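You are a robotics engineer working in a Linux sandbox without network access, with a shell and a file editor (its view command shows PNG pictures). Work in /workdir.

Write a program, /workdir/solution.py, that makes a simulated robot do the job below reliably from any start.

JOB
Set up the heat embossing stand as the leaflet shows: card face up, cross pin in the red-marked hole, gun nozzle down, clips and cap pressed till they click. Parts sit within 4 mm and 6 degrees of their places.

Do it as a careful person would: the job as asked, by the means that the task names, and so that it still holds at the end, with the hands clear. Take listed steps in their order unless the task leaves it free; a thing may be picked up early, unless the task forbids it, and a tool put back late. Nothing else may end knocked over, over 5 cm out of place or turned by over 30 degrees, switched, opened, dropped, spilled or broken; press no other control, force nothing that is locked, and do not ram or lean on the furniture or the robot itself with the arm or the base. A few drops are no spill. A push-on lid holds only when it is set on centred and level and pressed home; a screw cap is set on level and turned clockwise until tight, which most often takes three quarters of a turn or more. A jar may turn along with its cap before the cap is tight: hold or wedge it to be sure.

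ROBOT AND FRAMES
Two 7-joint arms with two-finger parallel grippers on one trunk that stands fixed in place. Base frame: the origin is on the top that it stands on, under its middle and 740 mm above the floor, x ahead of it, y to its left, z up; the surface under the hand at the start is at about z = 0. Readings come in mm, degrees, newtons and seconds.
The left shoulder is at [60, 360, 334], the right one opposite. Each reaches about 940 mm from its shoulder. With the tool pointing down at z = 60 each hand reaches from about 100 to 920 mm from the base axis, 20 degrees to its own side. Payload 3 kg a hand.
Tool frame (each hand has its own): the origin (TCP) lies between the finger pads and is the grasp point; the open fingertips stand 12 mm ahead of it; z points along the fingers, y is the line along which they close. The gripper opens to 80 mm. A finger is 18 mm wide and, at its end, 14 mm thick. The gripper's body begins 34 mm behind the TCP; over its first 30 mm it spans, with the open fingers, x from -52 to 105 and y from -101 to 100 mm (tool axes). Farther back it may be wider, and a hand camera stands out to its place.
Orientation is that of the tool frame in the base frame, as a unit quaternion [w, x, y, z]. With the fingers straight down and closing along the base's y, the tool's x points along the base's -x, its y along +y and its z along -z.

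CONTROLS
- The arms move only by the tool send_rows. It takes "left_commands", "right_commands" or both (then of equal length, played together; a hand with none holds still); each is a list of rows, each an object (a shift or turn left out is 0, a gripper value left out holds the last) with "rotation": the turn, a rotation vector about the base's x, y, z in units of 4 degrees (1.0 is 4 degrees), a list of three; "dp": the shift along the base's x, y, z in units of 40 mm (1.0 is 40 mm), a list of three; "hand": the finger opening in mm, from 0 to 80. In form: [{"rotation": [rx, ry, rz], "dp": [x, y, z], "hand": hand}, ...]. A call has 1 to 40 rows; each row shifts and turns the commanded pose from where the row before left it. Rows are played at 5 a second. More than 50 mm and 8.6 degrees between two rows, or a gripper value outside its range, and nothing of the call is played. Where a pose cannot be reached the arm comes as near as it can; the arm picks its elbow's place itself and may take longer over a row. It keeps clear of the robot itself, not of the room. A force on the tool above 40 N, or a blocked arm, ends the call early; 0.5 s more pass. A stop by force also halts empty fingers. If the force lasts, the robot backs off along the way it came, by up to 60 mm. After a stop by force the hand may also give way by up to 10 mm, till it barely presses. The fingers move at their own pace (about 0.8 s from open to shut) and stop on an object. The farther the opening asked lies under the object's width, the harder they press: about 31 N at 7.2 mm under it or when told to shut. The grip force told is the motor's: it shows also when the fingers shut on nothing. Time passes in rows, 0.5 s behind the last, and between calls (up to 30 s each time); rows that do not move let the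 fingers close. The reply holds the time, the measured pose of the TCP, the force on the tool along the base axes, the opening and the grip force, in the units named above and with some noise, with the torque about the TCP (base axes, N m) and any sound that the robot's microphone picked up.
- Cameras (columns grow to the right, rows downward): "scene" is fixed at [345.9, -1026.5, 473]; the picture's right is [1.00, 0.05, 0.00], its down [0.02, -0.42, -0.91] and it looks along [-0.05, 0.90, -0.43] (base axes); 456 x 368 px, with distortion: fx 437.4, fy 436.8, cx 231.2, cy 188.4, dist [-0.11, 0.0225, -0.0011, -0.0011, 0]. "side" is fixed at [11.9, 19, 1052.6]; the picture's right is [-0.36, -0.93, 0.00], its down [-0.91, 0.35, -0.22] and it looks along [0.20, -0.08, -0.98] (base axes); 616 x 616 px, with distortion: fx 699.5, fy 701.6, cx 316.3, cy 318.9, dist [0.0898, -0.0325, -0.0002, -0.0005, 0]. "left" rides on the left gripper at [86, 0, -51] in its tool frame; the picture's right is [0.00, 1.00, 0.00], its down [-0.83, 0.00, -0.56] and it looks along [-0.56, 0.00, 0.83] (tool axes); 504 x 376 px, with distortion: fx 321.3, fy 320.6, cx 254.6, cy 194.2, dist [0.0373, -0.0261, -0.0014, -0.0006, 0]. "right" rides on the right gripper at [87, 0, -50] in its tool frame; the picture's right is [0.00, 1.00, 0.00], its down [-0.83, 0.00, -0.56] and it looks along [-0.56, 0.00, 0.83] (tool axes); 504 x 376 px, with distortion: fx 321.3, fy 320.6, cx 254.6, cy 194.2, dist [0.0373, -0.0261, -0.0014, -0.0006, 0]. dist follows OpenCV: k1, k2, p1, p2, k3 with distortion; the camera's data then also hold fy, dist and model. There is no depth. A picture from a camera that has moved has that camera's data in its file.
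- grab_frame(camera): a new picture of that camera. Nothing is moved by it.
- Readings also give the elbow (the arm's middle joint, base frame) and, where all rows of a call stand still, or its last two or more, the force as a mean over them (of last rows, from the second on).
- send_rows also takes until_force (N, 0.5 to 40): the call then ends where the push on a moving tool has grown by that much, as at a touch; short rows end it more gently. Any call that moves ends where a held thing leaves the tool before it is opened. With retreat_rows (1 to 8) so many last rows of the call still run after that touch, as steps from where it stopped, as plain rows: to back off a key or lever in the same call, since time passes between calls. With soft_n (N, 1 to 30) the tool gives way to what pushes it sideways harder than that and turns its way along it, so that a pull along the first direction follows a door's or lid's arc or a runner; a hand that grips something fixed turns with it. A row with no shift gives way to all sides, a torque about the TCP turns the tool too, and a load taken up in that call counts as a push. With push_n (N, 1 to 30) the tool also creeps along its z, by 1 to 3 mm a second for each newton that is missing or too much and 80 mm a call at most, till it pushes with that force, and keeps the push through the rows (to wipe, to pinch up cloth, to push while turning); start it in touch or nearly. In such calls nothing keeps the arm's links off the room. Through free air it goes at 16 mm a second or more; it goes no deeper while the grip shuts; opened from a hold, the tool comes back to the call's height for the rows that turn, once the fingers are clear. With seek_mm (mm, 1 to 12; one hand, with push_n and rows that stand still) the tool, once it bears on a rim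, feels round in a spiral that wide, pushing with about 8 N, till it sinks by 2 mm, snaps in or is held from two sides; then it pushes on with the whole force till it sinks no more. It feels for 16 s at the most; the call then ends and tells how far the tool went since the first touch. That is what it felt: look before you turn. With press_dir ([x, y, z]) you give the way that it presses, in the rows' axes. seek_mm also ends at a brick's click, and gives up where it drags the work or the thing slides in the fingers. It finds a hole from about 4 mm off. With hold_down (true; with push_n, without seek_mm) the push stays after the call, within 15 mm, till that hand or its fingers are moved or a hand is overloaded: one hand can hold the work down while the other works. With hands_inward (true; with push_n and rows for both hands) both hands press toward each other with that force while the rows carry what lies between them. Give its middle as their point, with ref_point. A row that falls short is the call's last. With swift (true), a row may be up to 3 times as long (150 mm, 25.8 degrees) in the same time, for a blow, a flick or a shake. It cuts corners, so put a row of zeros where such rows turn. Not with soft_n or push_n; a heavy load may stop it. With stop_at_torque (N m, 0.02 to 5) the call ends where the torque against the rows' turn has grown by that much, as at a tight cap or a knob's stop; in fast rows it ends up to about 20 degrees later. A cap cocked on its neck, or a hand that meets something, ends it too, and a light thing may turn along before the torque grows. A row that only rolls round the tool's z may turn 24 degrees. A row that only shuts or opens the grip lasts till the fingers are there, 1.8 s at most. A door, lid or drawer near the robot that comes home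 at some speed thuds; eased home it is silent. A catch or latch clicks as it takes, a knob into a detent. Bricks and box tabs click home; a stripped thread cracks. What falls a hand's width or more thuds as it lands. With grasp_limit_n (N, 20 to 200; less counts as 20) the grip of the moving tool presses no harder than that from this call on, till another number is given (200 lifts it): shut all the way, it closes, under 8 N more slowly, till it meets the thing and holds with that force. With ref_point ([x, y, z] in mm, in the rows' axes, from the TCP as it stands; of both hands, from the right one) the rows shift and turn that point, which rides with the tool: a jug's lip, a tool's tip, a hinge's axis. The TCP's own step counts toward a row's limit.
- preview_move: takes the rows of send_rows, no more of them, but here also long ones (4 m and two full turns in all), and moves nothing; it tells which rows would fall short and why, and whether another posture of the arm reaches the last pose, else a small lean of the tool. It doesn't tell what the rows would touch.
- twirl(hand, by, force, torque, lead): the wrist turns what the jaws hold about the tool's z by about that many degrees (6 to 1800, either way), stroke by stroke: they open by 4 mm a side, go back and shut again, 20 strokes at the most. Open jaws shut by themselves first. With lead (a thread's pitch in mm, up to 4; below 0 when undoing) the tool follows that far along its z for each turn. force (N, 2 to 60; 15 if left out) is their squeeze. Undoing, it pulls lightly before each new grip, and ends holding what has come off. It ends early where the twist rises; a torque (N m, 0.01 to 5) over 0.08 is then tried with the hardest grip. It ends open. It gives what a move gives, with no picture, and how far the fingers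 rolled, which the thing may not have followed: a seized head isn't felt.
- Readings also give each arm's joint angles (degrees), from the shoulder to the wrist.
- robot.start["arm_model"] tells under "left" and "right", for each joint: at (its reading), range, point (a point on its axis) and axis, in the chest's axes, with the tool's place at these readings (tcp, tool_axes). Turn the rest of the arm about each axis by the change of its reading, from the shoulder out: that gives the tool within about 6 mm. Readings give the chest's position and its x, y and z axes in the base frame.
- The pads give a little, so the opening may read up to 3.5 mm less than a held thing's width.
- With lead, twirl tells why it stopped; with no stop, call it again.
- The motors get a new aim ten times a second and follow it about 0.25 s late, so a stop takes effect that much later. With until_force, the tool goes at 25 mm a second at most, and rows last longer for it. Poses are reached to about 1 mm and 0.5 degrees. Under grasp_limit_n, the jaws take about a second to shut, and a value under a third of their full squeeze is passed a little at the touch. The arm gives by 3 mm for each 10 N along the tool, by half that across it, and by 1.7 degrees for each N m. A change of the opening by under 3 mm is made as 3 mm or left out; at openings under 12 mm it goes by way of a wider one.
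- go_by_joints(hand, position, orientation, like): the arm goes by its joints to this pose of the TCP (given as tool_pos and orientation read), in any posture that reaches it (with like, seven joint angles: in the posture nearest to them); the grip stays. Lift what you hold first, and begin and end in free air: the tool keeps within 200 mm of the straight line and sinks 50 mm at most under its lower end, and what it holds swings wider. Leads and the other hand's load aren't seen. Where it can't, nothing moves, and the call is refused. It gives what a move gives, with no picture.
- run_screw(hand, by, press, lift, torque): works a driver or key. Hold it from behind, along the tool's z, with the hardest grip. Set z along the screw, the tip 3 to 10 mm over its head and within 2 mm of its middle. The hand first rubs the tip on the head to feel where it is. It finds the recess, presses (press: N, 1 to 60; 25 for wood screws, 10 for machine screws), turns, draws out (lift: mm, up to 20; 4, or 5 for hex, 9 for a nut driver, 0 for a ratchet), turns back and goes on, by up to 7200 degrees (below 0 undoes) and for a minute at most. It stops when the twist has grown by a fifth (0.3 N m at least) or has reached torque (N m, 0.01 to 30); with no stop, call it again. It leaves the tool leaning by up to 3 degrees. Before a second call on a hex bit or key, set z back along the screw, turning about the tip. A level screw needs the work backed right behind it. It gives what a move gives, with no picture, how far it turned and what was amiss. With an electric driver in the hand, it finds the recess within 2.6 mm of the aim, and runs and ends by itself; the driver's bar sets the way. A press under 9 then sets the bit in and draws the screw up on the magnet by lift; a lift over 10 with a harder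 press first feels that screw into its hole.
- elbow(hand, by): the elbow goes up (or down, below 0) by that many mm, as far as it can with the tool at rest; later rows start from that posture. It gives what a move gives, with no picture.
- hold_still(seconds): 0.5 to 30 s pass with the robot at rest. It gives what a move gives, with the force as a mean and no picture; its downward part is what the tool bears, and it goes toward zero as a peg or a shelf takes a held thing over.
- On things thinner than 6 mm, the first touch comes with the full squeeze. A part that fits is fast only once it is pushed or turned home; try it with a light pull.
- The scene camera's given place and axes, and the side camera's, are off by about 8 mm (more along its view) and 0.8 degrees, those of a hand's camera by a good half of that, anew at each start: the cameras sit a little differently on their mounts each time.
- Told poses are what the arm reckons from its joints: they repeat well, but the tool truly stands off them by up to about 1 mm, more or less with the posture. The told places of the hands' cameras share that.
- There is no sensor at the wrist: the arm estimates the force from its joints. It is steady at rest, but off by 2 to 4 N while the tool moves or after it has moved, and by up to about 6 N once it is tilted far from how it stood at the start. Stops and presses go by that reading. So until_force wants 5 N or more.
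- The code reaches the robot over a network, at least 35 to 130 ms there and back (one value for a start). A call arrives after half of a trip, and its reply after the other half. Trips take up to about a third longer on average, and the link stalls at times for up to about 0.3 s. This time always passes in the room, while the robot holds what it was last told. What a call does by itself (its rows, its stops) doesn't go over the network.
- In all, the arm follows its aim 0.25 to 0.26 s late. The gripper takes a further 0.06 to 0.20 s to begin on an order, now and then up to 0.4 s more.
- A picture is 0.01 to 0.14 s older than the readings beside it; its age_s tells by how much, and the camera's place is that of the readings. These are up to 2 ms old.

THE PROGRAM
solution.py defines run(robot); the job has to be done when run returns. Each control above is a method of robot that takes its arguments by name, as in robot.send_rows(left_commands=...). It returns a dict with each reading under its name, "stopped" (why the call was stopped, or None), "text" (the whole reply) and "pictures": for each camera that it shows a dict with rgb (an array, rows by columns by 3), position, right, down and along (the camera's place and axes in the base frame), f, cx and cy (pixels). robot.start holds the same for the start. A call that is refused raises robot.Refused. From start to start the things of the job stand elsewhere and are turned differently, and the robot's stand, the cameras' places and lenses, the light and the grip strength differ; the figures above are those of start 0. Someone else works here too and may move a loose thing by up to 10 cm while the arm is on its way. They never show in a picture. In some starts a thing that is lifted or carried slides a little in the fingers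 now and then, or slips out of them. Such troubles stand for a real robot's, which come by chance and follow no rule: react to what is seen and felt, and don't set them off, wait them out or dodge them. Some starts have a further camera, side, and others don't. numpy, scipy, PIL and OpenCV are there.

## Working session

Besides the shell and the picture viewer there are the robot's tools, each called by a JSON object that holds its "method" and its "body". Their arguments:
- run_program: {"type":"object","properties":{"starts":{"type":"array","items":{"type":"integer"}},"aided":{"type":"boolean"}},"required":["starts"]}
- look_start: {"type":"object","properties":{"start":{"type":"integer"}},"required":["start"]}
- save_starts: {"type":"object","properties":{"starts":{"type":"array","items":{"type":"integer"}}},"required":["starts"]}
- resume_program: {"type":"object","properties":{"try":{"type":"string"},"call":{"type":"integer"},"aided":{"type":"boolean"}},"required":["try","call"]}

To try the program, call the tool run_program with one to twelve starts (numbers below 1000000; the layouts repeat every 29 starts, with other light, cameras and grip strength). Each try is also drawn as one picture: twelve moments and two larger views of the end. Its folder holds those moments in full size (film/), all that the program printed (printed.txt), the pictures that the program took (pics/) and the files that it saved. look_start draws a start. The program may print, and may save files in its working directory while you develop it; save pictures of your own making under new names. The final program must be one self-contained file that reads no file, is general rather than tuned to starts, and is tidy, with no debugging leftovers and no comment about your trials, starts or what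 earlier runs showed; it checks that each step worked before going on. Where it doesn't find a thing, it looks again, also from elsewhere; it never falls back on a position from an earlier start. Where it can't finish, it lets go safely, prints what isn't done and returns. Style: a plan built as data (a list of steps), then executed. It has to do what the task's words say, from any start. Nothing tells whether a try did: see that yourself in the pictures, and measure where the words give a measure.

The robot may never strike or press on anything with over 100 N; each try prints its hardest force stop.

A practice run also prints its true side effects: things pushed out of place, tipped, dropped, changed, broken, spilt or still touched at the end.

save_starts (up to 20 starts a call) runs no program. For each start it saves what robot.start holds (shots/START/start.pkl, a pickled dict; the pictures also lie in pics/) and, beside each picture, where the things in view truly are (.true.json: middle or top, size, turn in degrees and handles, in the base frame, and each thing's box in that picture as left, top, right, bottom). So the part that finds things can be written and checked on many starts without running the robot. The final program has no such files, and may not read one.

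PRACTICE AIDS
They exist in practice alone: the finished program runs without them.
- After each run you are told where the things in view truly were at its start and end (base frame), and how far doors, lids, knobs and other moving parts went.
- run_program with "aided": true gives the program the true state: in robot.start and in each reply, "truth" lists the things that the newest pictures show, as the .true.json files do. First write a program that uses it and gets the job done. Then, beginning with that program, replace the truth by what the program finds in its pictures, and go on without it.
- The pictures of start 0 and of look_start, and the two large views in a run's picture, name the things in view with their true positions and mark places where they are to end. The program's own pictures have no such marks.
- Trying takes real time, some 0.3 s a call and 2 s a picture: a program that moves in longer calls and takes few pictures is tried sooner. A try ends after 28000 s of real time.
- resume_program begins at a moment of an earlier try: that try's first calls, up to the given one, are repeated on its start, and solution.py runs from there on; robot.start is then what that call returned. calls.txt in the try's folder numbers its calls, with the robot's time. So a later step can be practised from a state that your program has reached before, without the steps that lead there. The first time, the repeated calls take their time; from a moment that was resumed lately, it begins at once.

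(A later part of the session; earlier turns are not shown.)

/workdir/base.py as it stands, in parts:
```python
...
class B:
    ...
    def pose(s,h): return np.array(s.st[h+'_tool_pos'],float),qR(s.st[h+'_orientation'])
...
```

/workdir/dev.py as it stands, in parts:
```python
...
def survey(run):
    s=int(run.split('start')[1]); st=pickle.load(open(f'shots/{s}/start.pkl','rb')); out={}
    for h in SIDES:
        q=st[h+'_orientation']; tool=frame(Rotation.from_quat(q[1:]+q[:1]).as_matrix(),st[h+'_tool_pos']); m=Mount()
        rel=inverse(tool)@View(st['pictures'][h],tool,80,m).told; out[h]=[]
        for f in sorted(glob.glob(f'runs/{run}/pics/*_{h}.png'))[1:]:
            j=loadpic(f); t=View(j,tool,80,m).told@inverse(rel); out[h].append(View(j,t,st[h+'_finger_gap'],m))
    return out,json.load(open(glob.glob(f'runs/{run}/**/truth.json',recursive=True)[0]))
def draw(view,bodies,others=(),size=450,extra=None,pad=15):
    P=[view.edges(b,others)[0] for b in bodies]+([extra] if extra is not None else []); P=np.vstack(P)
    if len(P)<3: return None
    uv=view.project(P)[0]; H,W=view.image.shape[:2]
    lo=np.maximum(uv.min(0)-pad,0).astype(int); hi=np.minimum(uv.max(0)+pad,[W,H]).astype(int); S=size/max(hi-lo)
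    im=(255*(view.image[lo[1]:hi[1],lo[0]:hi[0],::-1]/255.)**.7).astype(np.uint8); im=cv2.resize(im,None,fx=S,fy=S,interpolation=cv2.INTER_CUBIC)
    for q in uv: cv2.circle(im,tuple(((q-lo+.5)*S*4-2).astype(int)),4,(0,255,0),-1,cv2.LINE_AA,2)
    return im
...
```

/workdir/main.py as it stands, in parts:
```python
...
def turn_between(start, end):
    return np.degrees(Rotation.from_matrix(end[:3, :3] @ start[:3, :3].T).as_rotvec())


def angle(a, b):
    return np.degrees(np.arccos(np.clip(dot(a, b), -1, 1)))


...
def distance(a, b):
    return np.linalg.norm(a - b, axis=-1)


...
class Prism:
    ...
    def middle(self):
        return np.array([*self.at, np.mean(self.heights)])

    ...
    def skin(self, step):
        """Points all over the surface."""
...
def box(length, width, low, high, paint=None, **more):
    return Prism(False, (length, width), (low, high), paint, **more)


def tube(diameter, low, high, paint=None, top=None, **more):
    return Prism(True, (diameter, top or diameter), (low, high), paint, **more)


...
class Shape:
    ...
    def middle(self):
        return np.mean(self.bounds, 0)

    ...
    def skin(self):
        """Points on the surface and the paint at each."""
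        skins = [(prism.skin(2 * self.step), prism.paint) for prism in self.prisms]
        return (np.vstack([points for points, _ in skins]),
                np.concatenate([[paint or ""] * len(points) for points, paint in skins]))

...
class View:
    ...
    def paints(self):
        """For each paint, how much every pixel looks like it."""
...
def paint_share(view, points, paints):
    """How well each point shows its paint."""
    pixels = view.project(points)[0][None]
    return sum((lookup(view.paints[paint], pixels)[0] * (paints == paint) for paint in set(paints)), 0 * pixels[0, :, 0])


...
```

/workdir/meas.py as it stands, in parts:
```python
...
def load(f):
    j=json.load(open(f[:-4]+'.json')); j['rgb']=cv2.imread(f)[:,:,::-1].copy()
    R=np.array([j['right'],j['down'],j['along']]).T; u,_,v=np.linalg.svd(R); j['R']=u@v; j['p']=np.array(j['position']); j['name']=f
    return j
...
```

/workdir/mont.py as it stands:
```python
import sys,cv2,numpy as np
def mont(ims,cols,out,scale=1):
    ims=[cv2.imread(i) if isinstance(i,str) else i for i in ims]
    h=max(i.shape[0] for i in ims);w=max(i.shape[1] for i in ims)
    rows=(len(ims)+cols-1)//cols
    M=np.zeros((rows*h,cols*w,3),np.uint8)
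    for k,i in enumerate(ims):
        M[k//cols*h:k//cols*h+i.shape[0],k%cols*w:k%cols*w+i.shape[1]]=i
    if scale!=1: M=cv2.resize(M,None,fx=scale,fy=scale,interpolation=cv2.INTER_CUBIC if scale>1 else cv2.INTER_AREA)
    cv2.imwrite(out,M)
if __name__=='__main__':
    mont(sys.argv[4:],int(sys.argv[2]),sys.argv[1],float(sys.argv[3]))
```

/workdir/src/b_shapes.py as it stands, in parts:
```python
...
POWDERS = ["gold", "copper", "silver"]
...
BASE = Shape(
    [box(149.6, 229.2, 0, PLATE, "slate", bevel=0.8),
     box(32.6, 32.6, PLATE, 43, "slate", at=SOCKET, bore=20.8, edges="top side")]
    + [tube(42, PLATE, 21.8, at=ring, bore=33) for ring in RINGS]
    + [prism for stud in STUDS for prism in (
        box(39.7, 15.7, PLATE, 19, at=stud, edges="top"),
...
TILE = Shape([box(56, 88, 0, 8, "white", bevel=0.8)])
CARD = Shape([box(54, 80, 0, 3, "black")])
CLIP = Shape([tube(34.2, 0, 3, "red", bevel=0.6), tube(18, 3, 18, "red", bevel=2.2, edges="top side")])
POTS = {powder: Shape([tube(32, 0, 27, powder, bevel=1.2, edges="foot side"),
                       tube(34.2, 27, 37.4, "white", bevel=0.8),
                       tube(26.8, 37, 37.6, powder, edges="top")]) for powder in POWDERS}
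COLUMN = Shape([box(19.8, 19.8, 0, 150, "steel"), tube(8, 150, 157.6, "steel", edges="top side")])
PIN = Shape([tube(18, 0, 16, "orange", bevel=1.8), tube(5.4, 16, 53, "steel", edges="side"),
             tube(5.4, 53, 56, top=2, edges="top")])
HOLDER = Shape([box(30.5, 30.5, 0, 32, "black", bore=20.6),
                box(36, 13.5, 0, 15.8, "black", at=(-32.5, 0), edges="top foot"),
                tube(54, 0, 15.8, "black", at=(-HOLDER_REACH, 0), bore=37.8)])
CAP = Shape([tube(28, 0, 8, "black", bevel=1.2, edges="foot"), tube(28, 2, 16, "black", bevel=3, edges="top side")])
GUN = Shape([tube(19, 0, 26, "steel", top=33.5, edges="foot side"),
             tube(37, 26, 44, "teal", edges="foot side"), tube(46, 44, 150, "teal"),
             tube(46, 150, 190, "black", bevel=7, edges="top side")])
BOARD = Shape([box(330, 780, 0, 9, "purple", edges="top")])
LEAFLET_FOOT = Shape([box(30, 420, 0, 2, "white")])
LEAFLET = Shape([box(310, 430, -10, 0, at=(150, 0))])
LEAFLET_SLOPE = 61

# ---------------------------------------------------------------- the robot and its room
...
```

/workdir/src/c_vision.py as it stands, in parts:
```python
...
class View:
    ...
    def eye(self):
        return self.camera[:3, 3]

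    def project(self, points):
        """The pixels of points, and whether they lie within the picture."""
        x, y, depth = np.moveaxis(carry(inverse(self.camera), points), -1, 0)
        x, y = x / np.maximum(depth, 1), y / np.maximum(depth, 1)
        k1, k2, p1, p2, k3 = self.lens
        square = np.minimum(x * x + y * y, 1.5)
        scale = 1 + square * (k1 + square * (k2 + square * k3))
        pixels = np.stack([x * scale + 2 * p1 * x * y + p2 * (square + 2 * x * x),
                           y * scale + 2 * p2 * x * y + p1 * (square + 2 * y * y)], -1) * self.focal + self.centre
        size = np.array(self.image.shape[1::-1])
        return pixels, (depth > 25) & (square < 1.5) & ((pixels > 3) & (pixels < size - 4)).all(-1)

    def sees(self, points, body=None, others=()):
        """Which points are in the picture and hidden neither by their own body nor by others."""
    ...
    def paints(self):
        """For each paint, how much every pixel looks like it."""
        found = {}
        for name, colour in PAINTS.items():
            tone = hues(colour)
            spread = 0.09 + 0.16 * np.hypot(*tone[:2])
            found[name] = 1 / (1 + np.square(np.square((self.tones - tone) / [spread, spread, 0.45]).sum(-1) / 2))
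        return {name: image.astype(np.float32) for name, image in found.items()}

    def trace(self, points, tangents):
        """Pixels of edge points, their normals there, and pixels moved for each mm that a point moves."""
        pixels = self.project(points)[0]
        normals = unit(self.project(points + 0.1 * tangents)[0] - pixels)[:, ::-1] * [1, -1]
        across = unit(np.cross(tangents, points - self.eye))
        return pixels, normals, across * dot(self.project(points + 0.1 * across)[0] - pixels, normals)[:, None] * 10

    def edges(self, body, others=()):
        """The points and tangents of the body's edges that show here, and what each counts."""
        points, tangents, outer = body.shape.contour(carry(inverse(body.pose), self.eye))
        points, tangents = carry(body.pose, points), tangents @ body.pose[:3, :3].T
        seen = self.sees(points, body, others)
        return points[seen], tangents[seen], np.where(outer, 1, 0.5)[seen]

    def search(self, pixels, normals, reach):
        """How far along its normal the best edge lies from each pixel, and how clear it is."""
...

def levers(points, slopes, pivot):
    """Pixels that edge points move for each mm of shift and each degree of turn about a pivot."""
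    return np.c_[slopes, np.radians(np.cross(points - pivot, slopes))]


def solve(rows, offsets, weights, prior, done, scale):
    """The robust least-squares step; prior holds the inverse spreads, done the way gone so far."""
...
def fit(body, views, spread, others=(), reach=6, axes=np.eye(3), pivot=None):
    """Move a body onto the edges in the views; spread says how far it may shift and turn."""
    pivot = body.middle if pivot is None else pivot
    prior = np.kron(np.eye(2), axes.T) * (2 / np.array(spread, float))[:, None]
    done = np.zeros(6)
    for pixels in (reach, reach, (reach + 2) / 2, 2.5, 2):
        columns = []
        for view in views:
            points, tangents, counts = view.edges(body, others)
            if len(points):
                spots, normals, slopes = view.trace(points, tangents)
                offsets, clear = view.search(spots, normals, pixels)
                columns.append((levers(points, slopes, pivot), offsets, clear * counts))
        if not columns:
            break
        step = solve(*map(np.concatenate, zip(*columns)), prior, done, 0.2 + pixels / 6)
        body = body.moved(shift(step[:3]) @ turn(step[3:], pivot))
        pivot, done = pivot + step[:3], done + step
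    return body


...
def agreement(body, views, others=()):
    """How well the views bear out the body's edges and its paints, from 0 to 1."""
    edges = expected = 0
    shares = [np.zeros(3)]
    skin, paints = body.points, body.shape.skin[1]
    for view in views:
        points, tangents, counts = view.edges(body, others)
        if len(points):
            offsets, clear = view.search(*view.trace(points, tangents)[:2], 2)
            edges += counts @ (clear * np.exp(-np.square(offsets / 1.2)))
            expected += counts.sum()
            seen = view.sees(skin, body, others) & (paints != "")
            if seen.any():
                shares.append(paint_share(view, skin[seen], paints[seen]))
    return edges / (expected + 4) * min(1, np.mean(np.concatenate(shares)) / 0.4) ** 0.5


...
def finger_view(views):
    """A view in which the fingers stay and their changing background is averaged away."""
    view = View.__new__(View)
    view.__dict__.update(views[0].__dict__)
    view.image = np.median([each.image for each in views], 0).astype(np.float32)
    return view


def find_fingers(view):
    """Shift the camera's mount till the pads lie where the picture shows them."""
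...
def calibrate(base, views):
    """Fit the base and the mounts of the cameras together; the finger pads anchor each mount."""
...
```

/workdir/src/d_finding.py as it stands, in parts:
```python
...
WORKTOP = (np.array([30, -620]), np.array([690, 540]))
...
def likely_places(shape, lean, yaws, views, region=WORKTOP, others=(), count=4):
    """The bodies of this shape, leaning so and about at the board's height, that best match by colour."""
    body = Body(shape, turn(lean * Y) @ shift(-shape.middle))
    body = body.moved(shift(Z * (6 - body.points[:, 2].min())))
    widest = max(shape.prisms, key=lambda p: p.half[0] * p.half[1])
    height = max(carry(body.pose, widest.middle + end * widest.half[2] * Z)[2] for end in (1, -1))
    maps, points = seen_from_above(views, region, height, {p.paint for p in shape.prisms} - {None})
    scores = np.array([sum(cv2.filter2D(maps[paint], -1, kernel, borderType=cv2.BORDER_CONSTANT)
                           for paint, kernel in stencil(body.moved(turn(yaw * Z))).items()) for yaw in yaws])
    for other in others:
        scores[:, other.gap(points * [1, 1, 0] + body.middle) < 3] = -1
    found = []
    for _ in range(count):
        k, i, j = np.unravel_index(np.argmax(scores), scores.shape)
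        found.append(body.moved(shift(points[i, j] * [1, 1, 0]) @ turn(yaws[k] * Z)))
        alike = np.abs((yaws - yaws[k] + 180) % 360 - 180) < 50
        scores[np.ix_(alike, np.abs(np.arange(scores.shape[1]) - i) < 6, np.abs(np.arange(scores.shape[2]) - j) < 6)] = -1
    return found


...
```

View /workdir/v/a.png

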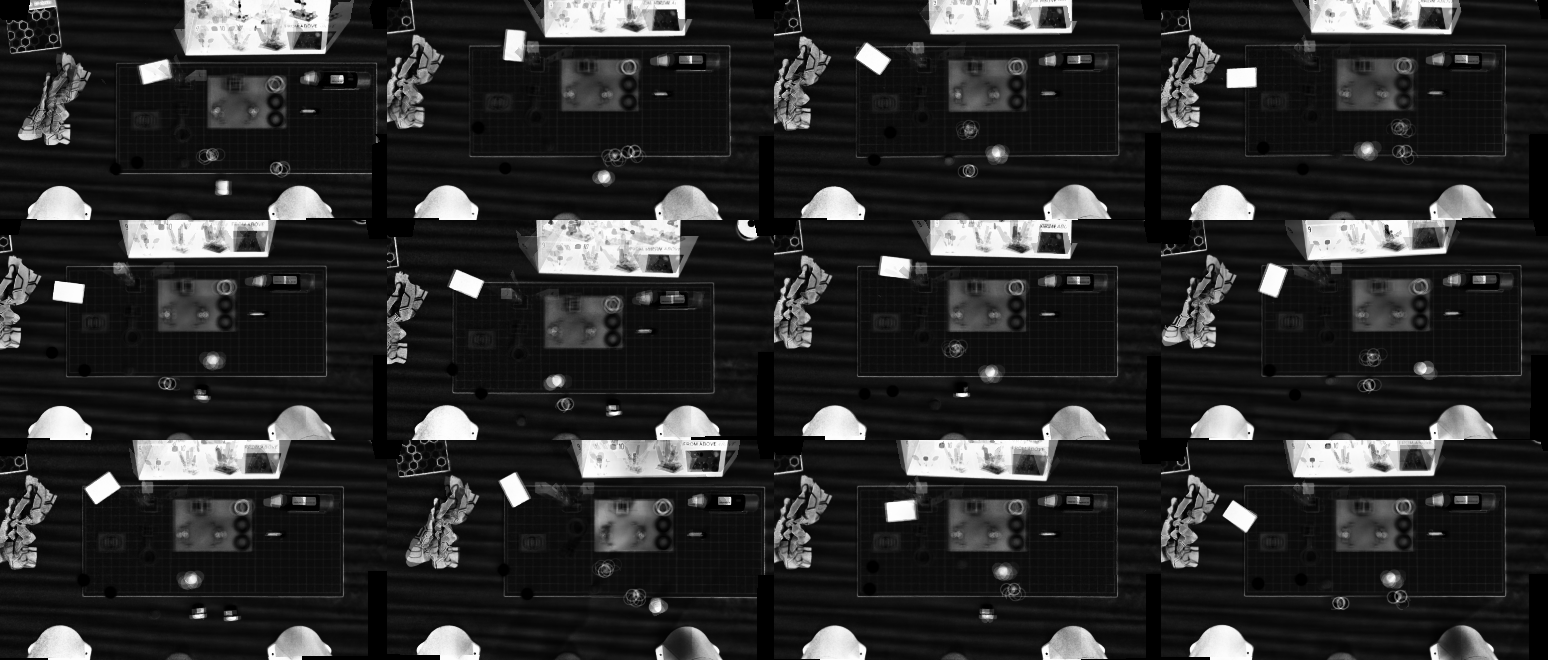

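```bash
cd /workdir; python3 - <<'E'
import re
def sub(f,a,b,n=1):
    s=open(f).read(); assert a in s,(f,a); open(f,'w').write(s.replace(a,b,n))
f='src/b_shapes.py'
sub(f,'''POTS = {powder: Shape([tube(32, 0, 27, powder, bevel=1.2, edges="foot side"),
                       tube(34.2, 27, 37.4, "white", bevel=0.8),
                       tube(26.8, 37, 37.6, powder, edges="top")]) for powder in POWDERS}
''','''POT = Shape([tube(32, 0, 27, "powder", bevel=1.2, edges="foot side"), tube(34.2, 27, 37.4, "white", bevel=0.8),
             tube(26.8, 37, 37.6, "powder", edges="top")])
''')
sub(f,'''LEAFLET_FOOT = Shape([box(30, 420, 0, 2, "white")])
LEAFLET = Shape([box(310, 430, -10, 0, at=(150, 0))])
LEAFLET_SLOPE = 61
''','''LEAFLET_FOOT = Shape([box(15, 420, 0, 1, "wood", at=(-7.5, 0)), box(15, 420, 0, 1, "white", at=(7.5, 0))])
LEAFLET = Shape([box(315, 440, -60, 4, at=(150, 0))])
LEAFLET_SLOPE = 61

BLOCK = Shape([box(37, 37, 0, 22, "wood", bore=22)])
CHOCKS = Shape([box(6, 28, 0, 3, at=(11, 0)), box(10, 22, 0, 6.5, at=(44, 0))])
RAILS = Shape([box(150, 56, 0, 7, at=(115, 0))])
RIBS = Shape([box(46, 72, 0, 6)])
''')
f='src/c_vision.py'
sub(f,'''        return {name: image.astype(np.float32) for name, image in found.items()}
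''','''        found["powder"] = np.max([found[powder] for powder in POWDERS], 0)
        return {name: image.astype(np.float32) for name, image in found.items()}
''')
sub(f,'''    def project(self, points):''','''    def scale(self, point):
        """Pixels for each mm at a point."""
        return self.focal[0] / max(distance(self.eye, point), 80)

    def project(self, points):''')
sub(f,'''    for pixels in (reach, reach, (reach + 2) / 2, 2.5, 2):
        columns = []
        for view in views:
            points, tangents, counts = view.edges(body, others)
            if len(points):
                spots, normals, slopes = view.trace(points, tangents)
                offsets, clear = view.search(spots, normals, pixels)
                columns.append((levers(points, slopes, pivot), offsets, clear * counts))
        if not columns:
            break
        step = solve(*map(np.concatenate, zip(*columns)), prior, done, 0.2 + pixels / 6)
''','''    for span in (reach, reach, reach / 2, 0.7, 0.3):
        columns = []
        for view in views:
            points, tangents, counts = view.edges(body, others)
            if len(points):
                scale = view.scale(body.middle)
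                spots, normals, slopes = view.trace(points, tangents)
                offsets, clear = view.search(spots, normals, round(1.6 + span * scale))
                noise = np.hypot(0.95, MODEL_ERROR * scale)
                columns.append((levers(points, slopes, pivot) / noise, offsets / noise, clear * counts))
        if not columns:
            break
        step = solve(*map(np.concatenate, zip(*columns)), prior, done, 0.5 + span / 5)
''')
sub(f,'''def levers(points''','''MODEL_ERROR = 0.35


def levers(points''')
sub(f,'''            offsets, clear = view.search(*view.trace(points, tangents)[:2], 2)
            edges += counts @ (clear * np.exp(-np.square(offsets / 1.2)))
''','''            noise = 1.2 * np.hypot(0.95, MODEL_ERROR * view.scale(body.middle))
            offsets, clear = view.search(*view.trace(points, tangents)[:2], round(noise + 1))
            edges += counts @ (clear * np.exp(-np.square(offsets / noise)))
''')
f='src/d_finding.py'
sub(f,'borderType=cv2.BORDER_CONSTANT','borderType=cv2.BORDER_REPLICATE')
E
cat > t1.py <<'E'
from dev import *
def run(name,show):
    V,T=survey(name); A=V['left']+V['right']; t0=time.time()
    for h in V: find_fingers(finger_view(V[h]))
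    board=likely_places(BOARD,0,np.arange(-10,11,2.),A,count=1)[0]; board.pose[2,3]=0
    base,sc=search(BASE,[0],A,[board],[]); base=calibrate(base,A)
    board=fit(board,A,(8,8,.01,.01,.01,2),[base]); F=[board,base]; O=[base]
    lf=likely_places(LEAFLET_FOOT,0,np.arange(-10,11,1.),A,count=1)[0]
    tl=[x for x in T if 'leaflet' in x['name']][0]
    reg=(WORKTOP[0],np.array([lf.middle[0]+10,WORKTOP[1][1]]))
    line=f"{name} lf{(lf.middle-tl['centre'])[:2].round()} {turn_between(np.eye(4),lf.pose)[2]-tl['yaw']-90:.0f} bd{(board.middle-base.middle)[:2].round()}"
    for k,sh,le in (('base',None,0),('gun',GUN,[90]),('holder',HOLDER,[0]),('card',CARD,[0]),('tile',TILE,[0]),('square',Shape(COLUMN.prisms+BLOCK.prisms),[0]),('pin',PIN,[90]),('clip',CLIP,[0]),('clip',CLIP,[0]),*[(' pot',POT,[0,88]) for p in POWDERS],('cap',CAP,[0])):
        if sh: b,sc=search(sh,le,A,F[:1],O,reg); O.append(b)
        else: b=base
        t=min([x for x in T if k in x['name'] and 'yaw' in x and 'reel' not in x['name']],key=lambda x:distance(b.middle,x['centre']))
        e=b.middle-t['centre']; da=angle(b.pose[:3,2],Z)-t['tilt']; bad=np.abs(e).max()>2.2 or abs(da)>3.5
        line+=f" {k[:4]}{sc*100:.0f}"+(f"!{e.round()}{da:.0f}/{t['tilt']}" if bad else '')
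        if bad:
            vs=sorted([v for v in A if v.sees(b.middle[None])[0]],key=lambda v:distance(v.eye,b.middle)); show+=[x for x in [draw(v,[b],size=300) for v in vs[:1]] if x is not None]
    print(line,f'{time.time()-t0:.0f}s',flush=True)
show=[]
for s in sys.argv[2:]: run(f'009_start{s}' if '_' not in s else s,show)
if show: mont(show[:24],6,f'v/{sys.argv[1]}.png')
E
export OMP_NUM_THREADS=1; python3 t1.py a 0 1 2 3 4 5 & sleep 2; python3 t1.py b 6 7 8 9 10 11; wait
python3 -c "
import pickle;st=pickle.load(open('shots/0/start.pkl','rb'));print(st.keys());print(st['arm_model']['left'])"
```

```text
009_start0 lf[-98.  -4.] 0 bd[-45.  -0.] base60 gun86 hold84 card84 tile77 squa0![-371. -524.   -9.]0/0 pin78 clip90 clip90  pot94  pot82  pot80 cap91 25s
009_start6 lf[-100.    3.] 0 bd[-46.  -0.] base69 gun87 hold78![-2. -0. -0.]0/0 card69![-2. -0. -2.]0/0 tile77 squa0![-430. -627.   -9.]0/0 pin75 clip89![-2. -0. -2.]0/0 clip89![-2. -0. -2.]0/0  pot78  pot75  pot44![-138.  309.  -14.]-0/88 cap87 25s
009_start1 lf[-97.  -1.] -1 bd[-46.  -0.] base59 gun85 hold68 card64![-1.  0. -2.]0/0 tile70 squa0![-433. -627.   -9.]0/0 pin76 clip81 clip81  pot76  pot74  pot71 cap77 24s
009_start7 lf[-98.  -5.] 0 bd[-45.  -0.] base63 gun81 hold83 card63 tile84 squa0![-427. -565.   -9.]0/0 pin78 clip91 clip92  pot91  pot88  pot87 cap93![ 1. -1.  0.]-4/24 25s
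009_start8 lf[-98.  -3.] -1 bd[-46.   0.] base56 gun81 hold67 card61![-0.  1. -2.]0/0 tile80 squa0![-415. -615.   -9.]0/0 pin78 clip83 clip83  pot66  pot47![257. 295. -14.]88/0  pot35![-116. -118.   10.]-0/88 cap81 22s
009_start2 lf[-97.  -1.] 0 bd[-46.  -0.] base46 gun85 hold77 card70 tile84 squa0![-430. -618.   -9.]0/0 pin82 clip90 clip92  pot88  pot86  pot75 cap91 28s
009_start9 lf[-97.  -4.] 0 bd[-45.  -0.] base47 gun86 hold75 card68![ 1. -0. -2.]4/0 tile80![ 1. -1.  1.]7/0 squa0![-424. -515.   -9.]0/0 pin80 clip90 clip90  pot82  pot86  pot59![-4. -1. -4.]-18/18 cap97 24s
009_start3 lf[-97.   3.] 0 bd[-45.   0.] base48 gun86 hold78 card82 tile87 squa0![-421. -612.   -9.]0/0 pin72 clip94 clip94  pot84  pot76  pot75 cap85 29s
009_start10 lf[-99.   0.] 0 bd[-45.  -0.] base65 gun85 hold79 card66 tile77 squa0![-421. -627.   -9.]0/0 pin79 clip90 clip89  pot86  pot78  pot62![188. 327. -19.]110/0 cap91 26s
009_start4 lf[-98.  -4.] 1 bd[-45.  -0.] base64 gun83 hold84 card79 tile97 squa0![-433. -680.   -9.]0/0 pin82 clip95 clip95  pot87  pot85  pot44![273. 268.  -2.]88/0 cap94 24s
009_start11 lf[-96.  -2.] -1 bd[-46.  -0.] base51 gun82 hold79 card66 tile76 squa0![-427. -609.   -9.]0/0 pin78 clip92 clip92  pot89  pot78  pot76 cap92 27s
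009_start5 lf[-99.   1.] 0 bd[-45.  -0.] base49 gun85 hold81 card87 tile100 squa0![-365. -668.   -9.]0/0 pin82 clip89 clip92  pot86  pot85  pot37![264. 250.  -2.]88/0 cap89![ 0. -1. -2.]0/0 24s
dict_keys(['stopped', 'text', 't', 'left_tool_pos', 'left_orientation', 'left_contact_force', 'left_wrist_torque', 'left_finger_gap', 'left_finger_force', 'left_joint angles', 'left_elbow', 'right_tool_pos', 'right_orientation', 'right_contact_force', 'right_wrist_torque', 'right_finger_gap', 'right_finger_force', 'right_joint angles', 'right_elbow', 'chest position', 'chest axes', 'pictures', 'arm_model'])
{'at': [35.73, 0.93, 4.23, 116.6, -0.13, 62.39, 40.06], 'range': [[-164.0, 164.0], [-99.0, 99.0], [-164.0, 164.0], [6.0, 174.0], [-164.0, 164.0], [-33.0, 179.0], [-209.0, 119.0]], 'point': [[60.0, 360.0, 0.0], [60.0, 360.0, 0.0], [64.2, 357.0, 316.0], [127.4, 304.0, 314.7], [417.5, 60.7, 210.3], [417.5, 60.7, 210.3], [485.1, 4.1, 103.5]], 'axis': [[0.0, 0.0, -1.0], [0.584, 0.8117, 0.0], [-0.0132, 0.0095, -0.9999], [0.6423, 0.7664, -0.0012], [-0.6793, 0.57, 0.4622], [0.6431, 0.7658, 0.0008], [-0.0016, 0.0003, 1.0]], 'slides': [False, False, False, False, False, False, False], 'tcp': [485.3, 4.0, 3.5], 'tool_axes': [[-1.0, -0.0006, -0.0016], [-0.0006, 1.0, -0.0003], [0.0016, -0.0003, -1.0]]}
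```

```bash
cd /workdir; cat > t3.py <<'E'
from dev import *
show=[]
for s in (4,5,6,8,9,10):
    V,T=survey(f'009_start{s}'); A=V['left']+V['right']
    for h in V: find_fingers(finger_view(V[h]))
    for t in T:
        if ' pot' in t['name'] and t['tilt']>5:
            print(s,t['name'],t['centre'],t['tilt'])
            c=np.array(t['centre']); vs=sorted([v for v in A if v.sees(c[None])[0]],key=lambda v:distance(v.eye,c))
            for v in vs[:2]:
                u,w=v.project(c)[0].astype(int); im=np.pad(v.image,((40,40),(40,40),(0,0)))[w+5:w+75,u+5:u+75,::-1]
                show.append(cv2.resize(np.uint8(255*(im/255)**.7),None,fx=3.5,fy=3.5,interpolation=cv2.INTER_CUBIC))
mont(show,6,'v/a.png')
E
OMP_NUM_THREADS=1 python3 t3.py
```

```text
4 gold powder pot [175.0, -68.0, 17.0] 88
5 gold powder pot [132.0, -139.0, 17.0] 88
6 gold powder pot [183.0, -25.0, 17.0] 88
8 gold powder pot [174.0, -155.0, 17.0] 88
8 copper powder pot [179.0, -57.0, 17.0] 88
9 silver powder pot [201.0, -264.0, 23.0] 18
10 copper powder pot [177.0, -101.0, 17.0] 88
```

View /workdir/v/a.png

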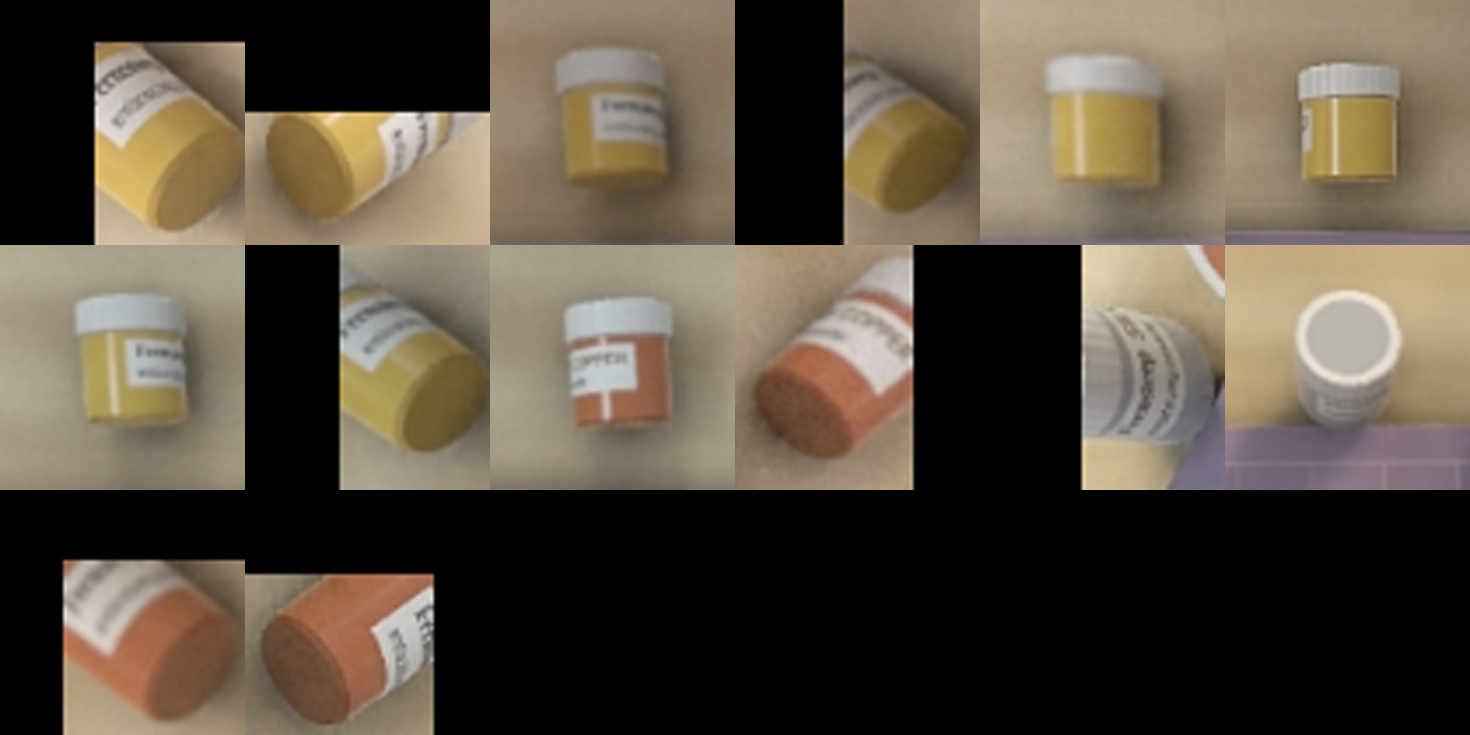

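```bash
cd /workdir; cat > ed.py <<'E'
def sub(f,a,b,n=1):
    f='/workdir/src/'+[x for x in __import__('os').listdir('/workdir/src') if x.startswith(f)][0]
    s=open(f).read(); assert a in s,(f,a); assert n!=1 or s.count(a)==1,('many',f,a); open(f,'w').write(s.replace(a,b))
E
python3 - <<'E'
from ed import sub
sub('b','''POT = Shape([tube(32, 0, 27, "powder", bevel=1.2, edges="foot side"), tube(34.2, 27, 37.4, "white", bevel=0.8),
             tube(26.8, 37, 37.6, "powder", edges="top")])
''','''POTS = {powder: Shape([tube(32, 0, 27, powder, bevel=1.2, edges="foot side"),
                       tube(34.2, 27, 37.4, "white", bevel=0.8),
                       tube(26.8, 37, 37.6, powder, edges="top")]) for powder in POWDERS}
''')
sub('c','''        found["powder"] = np.max([found[powder] for powder in POWDERS], 0)
''','''        best = np.max([found[name] for name in ("gold", "copper", "red", "wood")], 0)
        for name in ("gold", "copper", "red"):
            found[name] *= found[name] / best
''')
sub('c','''    edges = expected = 0
    shares = [np.zeros(3)]
''','''    edges = expected = 0
    shares, shown = np.zeros((2, len(body.points)))
''')
sub('c','''                shares.append(paint_share(view, skin[seen], paints[seen]))
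    return edges / (expected + 4) * min(1, np.mean(np.concatenate(shares)) / 0.4) ** 0.5
''','''                shares[seen] += paint_share(view, skin[seen], paints[seen])
                shown += seen
    worst = min((shares[paints == paint].sum() + 1.5) / (shown[paints == paint].sum() + 5) for paint in set(paints))
    return edges / (expected + 4) * min(1, worst / 0.3) ** 0.5
''')
E
sed -i "s/\*\[(' pot',POT,\[0,88\]) for p in POWDERS\]/*[(p,POTS[p],[0,88]) for p in POWDERS]/; s/if sh: b,sc=search(sh,le,A,F\[:1\],O,reg)/if sh: b,sc=search(sh,le,A,F[:1],O,reg if k!='square' else (board.points.min(0)[:2]+10,board.points.max(0)[:2]-25))/; s/^        t=min/        if k=='square': b=Body(COLUMN,b.pose)\n        t=min/" t1.py
export OMP_NUM_THREADS=1; python3 t1.py a 0 1 2 3 4 5 & sleep 2; python3 t1.py b 6 7 8 9 10 11; wait
```

```text
009_start0 lf[-98.  -4.] 0 bd[-45.  -0.] base60 gun86 hold84 card84 tile77 squa70 pin78 clip90 clip90 gold94 copp82 silv80 cap91 29s
009_start6 lf[-100.    3.] 0 bd[-46.  -0.] base69 gun87 hold78![-2. -0. -0.]0/0 card69![-2. -0. -2.]0/0 tile77 squa58![-1. -0. -3.]0/0 pin75 clip89![-2. -0. -2.]0/0 clip89![-2. -0. -2.]0/0 gold78 copp78 silv75 cap96 30s
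009_start1 lf[-97.  -1.] -1 bd[-46.  -0.] base59 gun85 hold68 card64![-1.  0. -2.]0/0 tile70 squa50 pin76 clip81 clip81 gold76 copp71 silv74 cap77 29s
009_start7 lf[-98.  -5.] 0 bd[-45.  -0.] base63 gun81 hold83 card63 tile84 squa60 pin78 clip91 clip92 gold91 copp87 silv88 cap93![ 1. -1.  0.]-4/24 29s
009_start8 lf[-98.  -3.] -1 bd[-46.   0.] base56 gun81 hold67 card61![-0.  1. -2.]0/0 tile80 squa58![ 0. -0. -2.]0/0 pin78 clip83 clip83 gold81![-1.  0. -3.]0/88 copp75![-2. -0. -3.]-5/88 silv66 cap88 26s
009_start2 lf[-97.  -1.] 0 bd[-46.  -0.] base46 gun85 hold77 card70 tile84 squa59 pin82 clip90 clip92 gold88 copp86 silv75 cap91 29s
009_start9 lf[-97.  -4.] 0 bd[-45.  -0.] base47 gun86 hold75 card68![ 1. -0. -2.]4/0 tile80![ 1. -1.  1.]7/0 squa60 pin80 clip90 clip90 gold86 copp82 silv59![-4. -1. -4.]-18/18 cap97 29s
009_start3 lf[-97.   3.] 0 bd[-45.   0.] base48 gun86 hold78 card82 tile87 squa66 pin72 clip94 clip94 gold84 copp76 silv75 cap85 29s
009_start4 lf[-98.  -4.] 1 bd[-45.  -0.] base64 gun83 hold84 card79 tile97 squa68 pin82 clip95 clip96 gold81 copp85 silv87 cap94 26s
009_start10 lf[-99.   0.] 0 bd[-45.  -0.] base65 gun85 hold79 card66 tile77 squa61 pin79 clip90 clip89 gold86 copp82 silv78 cap91 28s
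009_start5 lf[-99.   1.] 0 bd[-45.  -0.] base49 gun85 hold81 card87 tile100 squa64 pin82 clip89 clip92 gold80 copp85 silv86 cap98![ 0. -1. -2.]0/0 25s
009_start11 lf[-96.  -2.] -1 bd[-46.  -0.] base51 gun82 hold79 card66 tile76 squa54 pin78 clip92 clip92 gold89 copp76 silv78 cap92 27s
```

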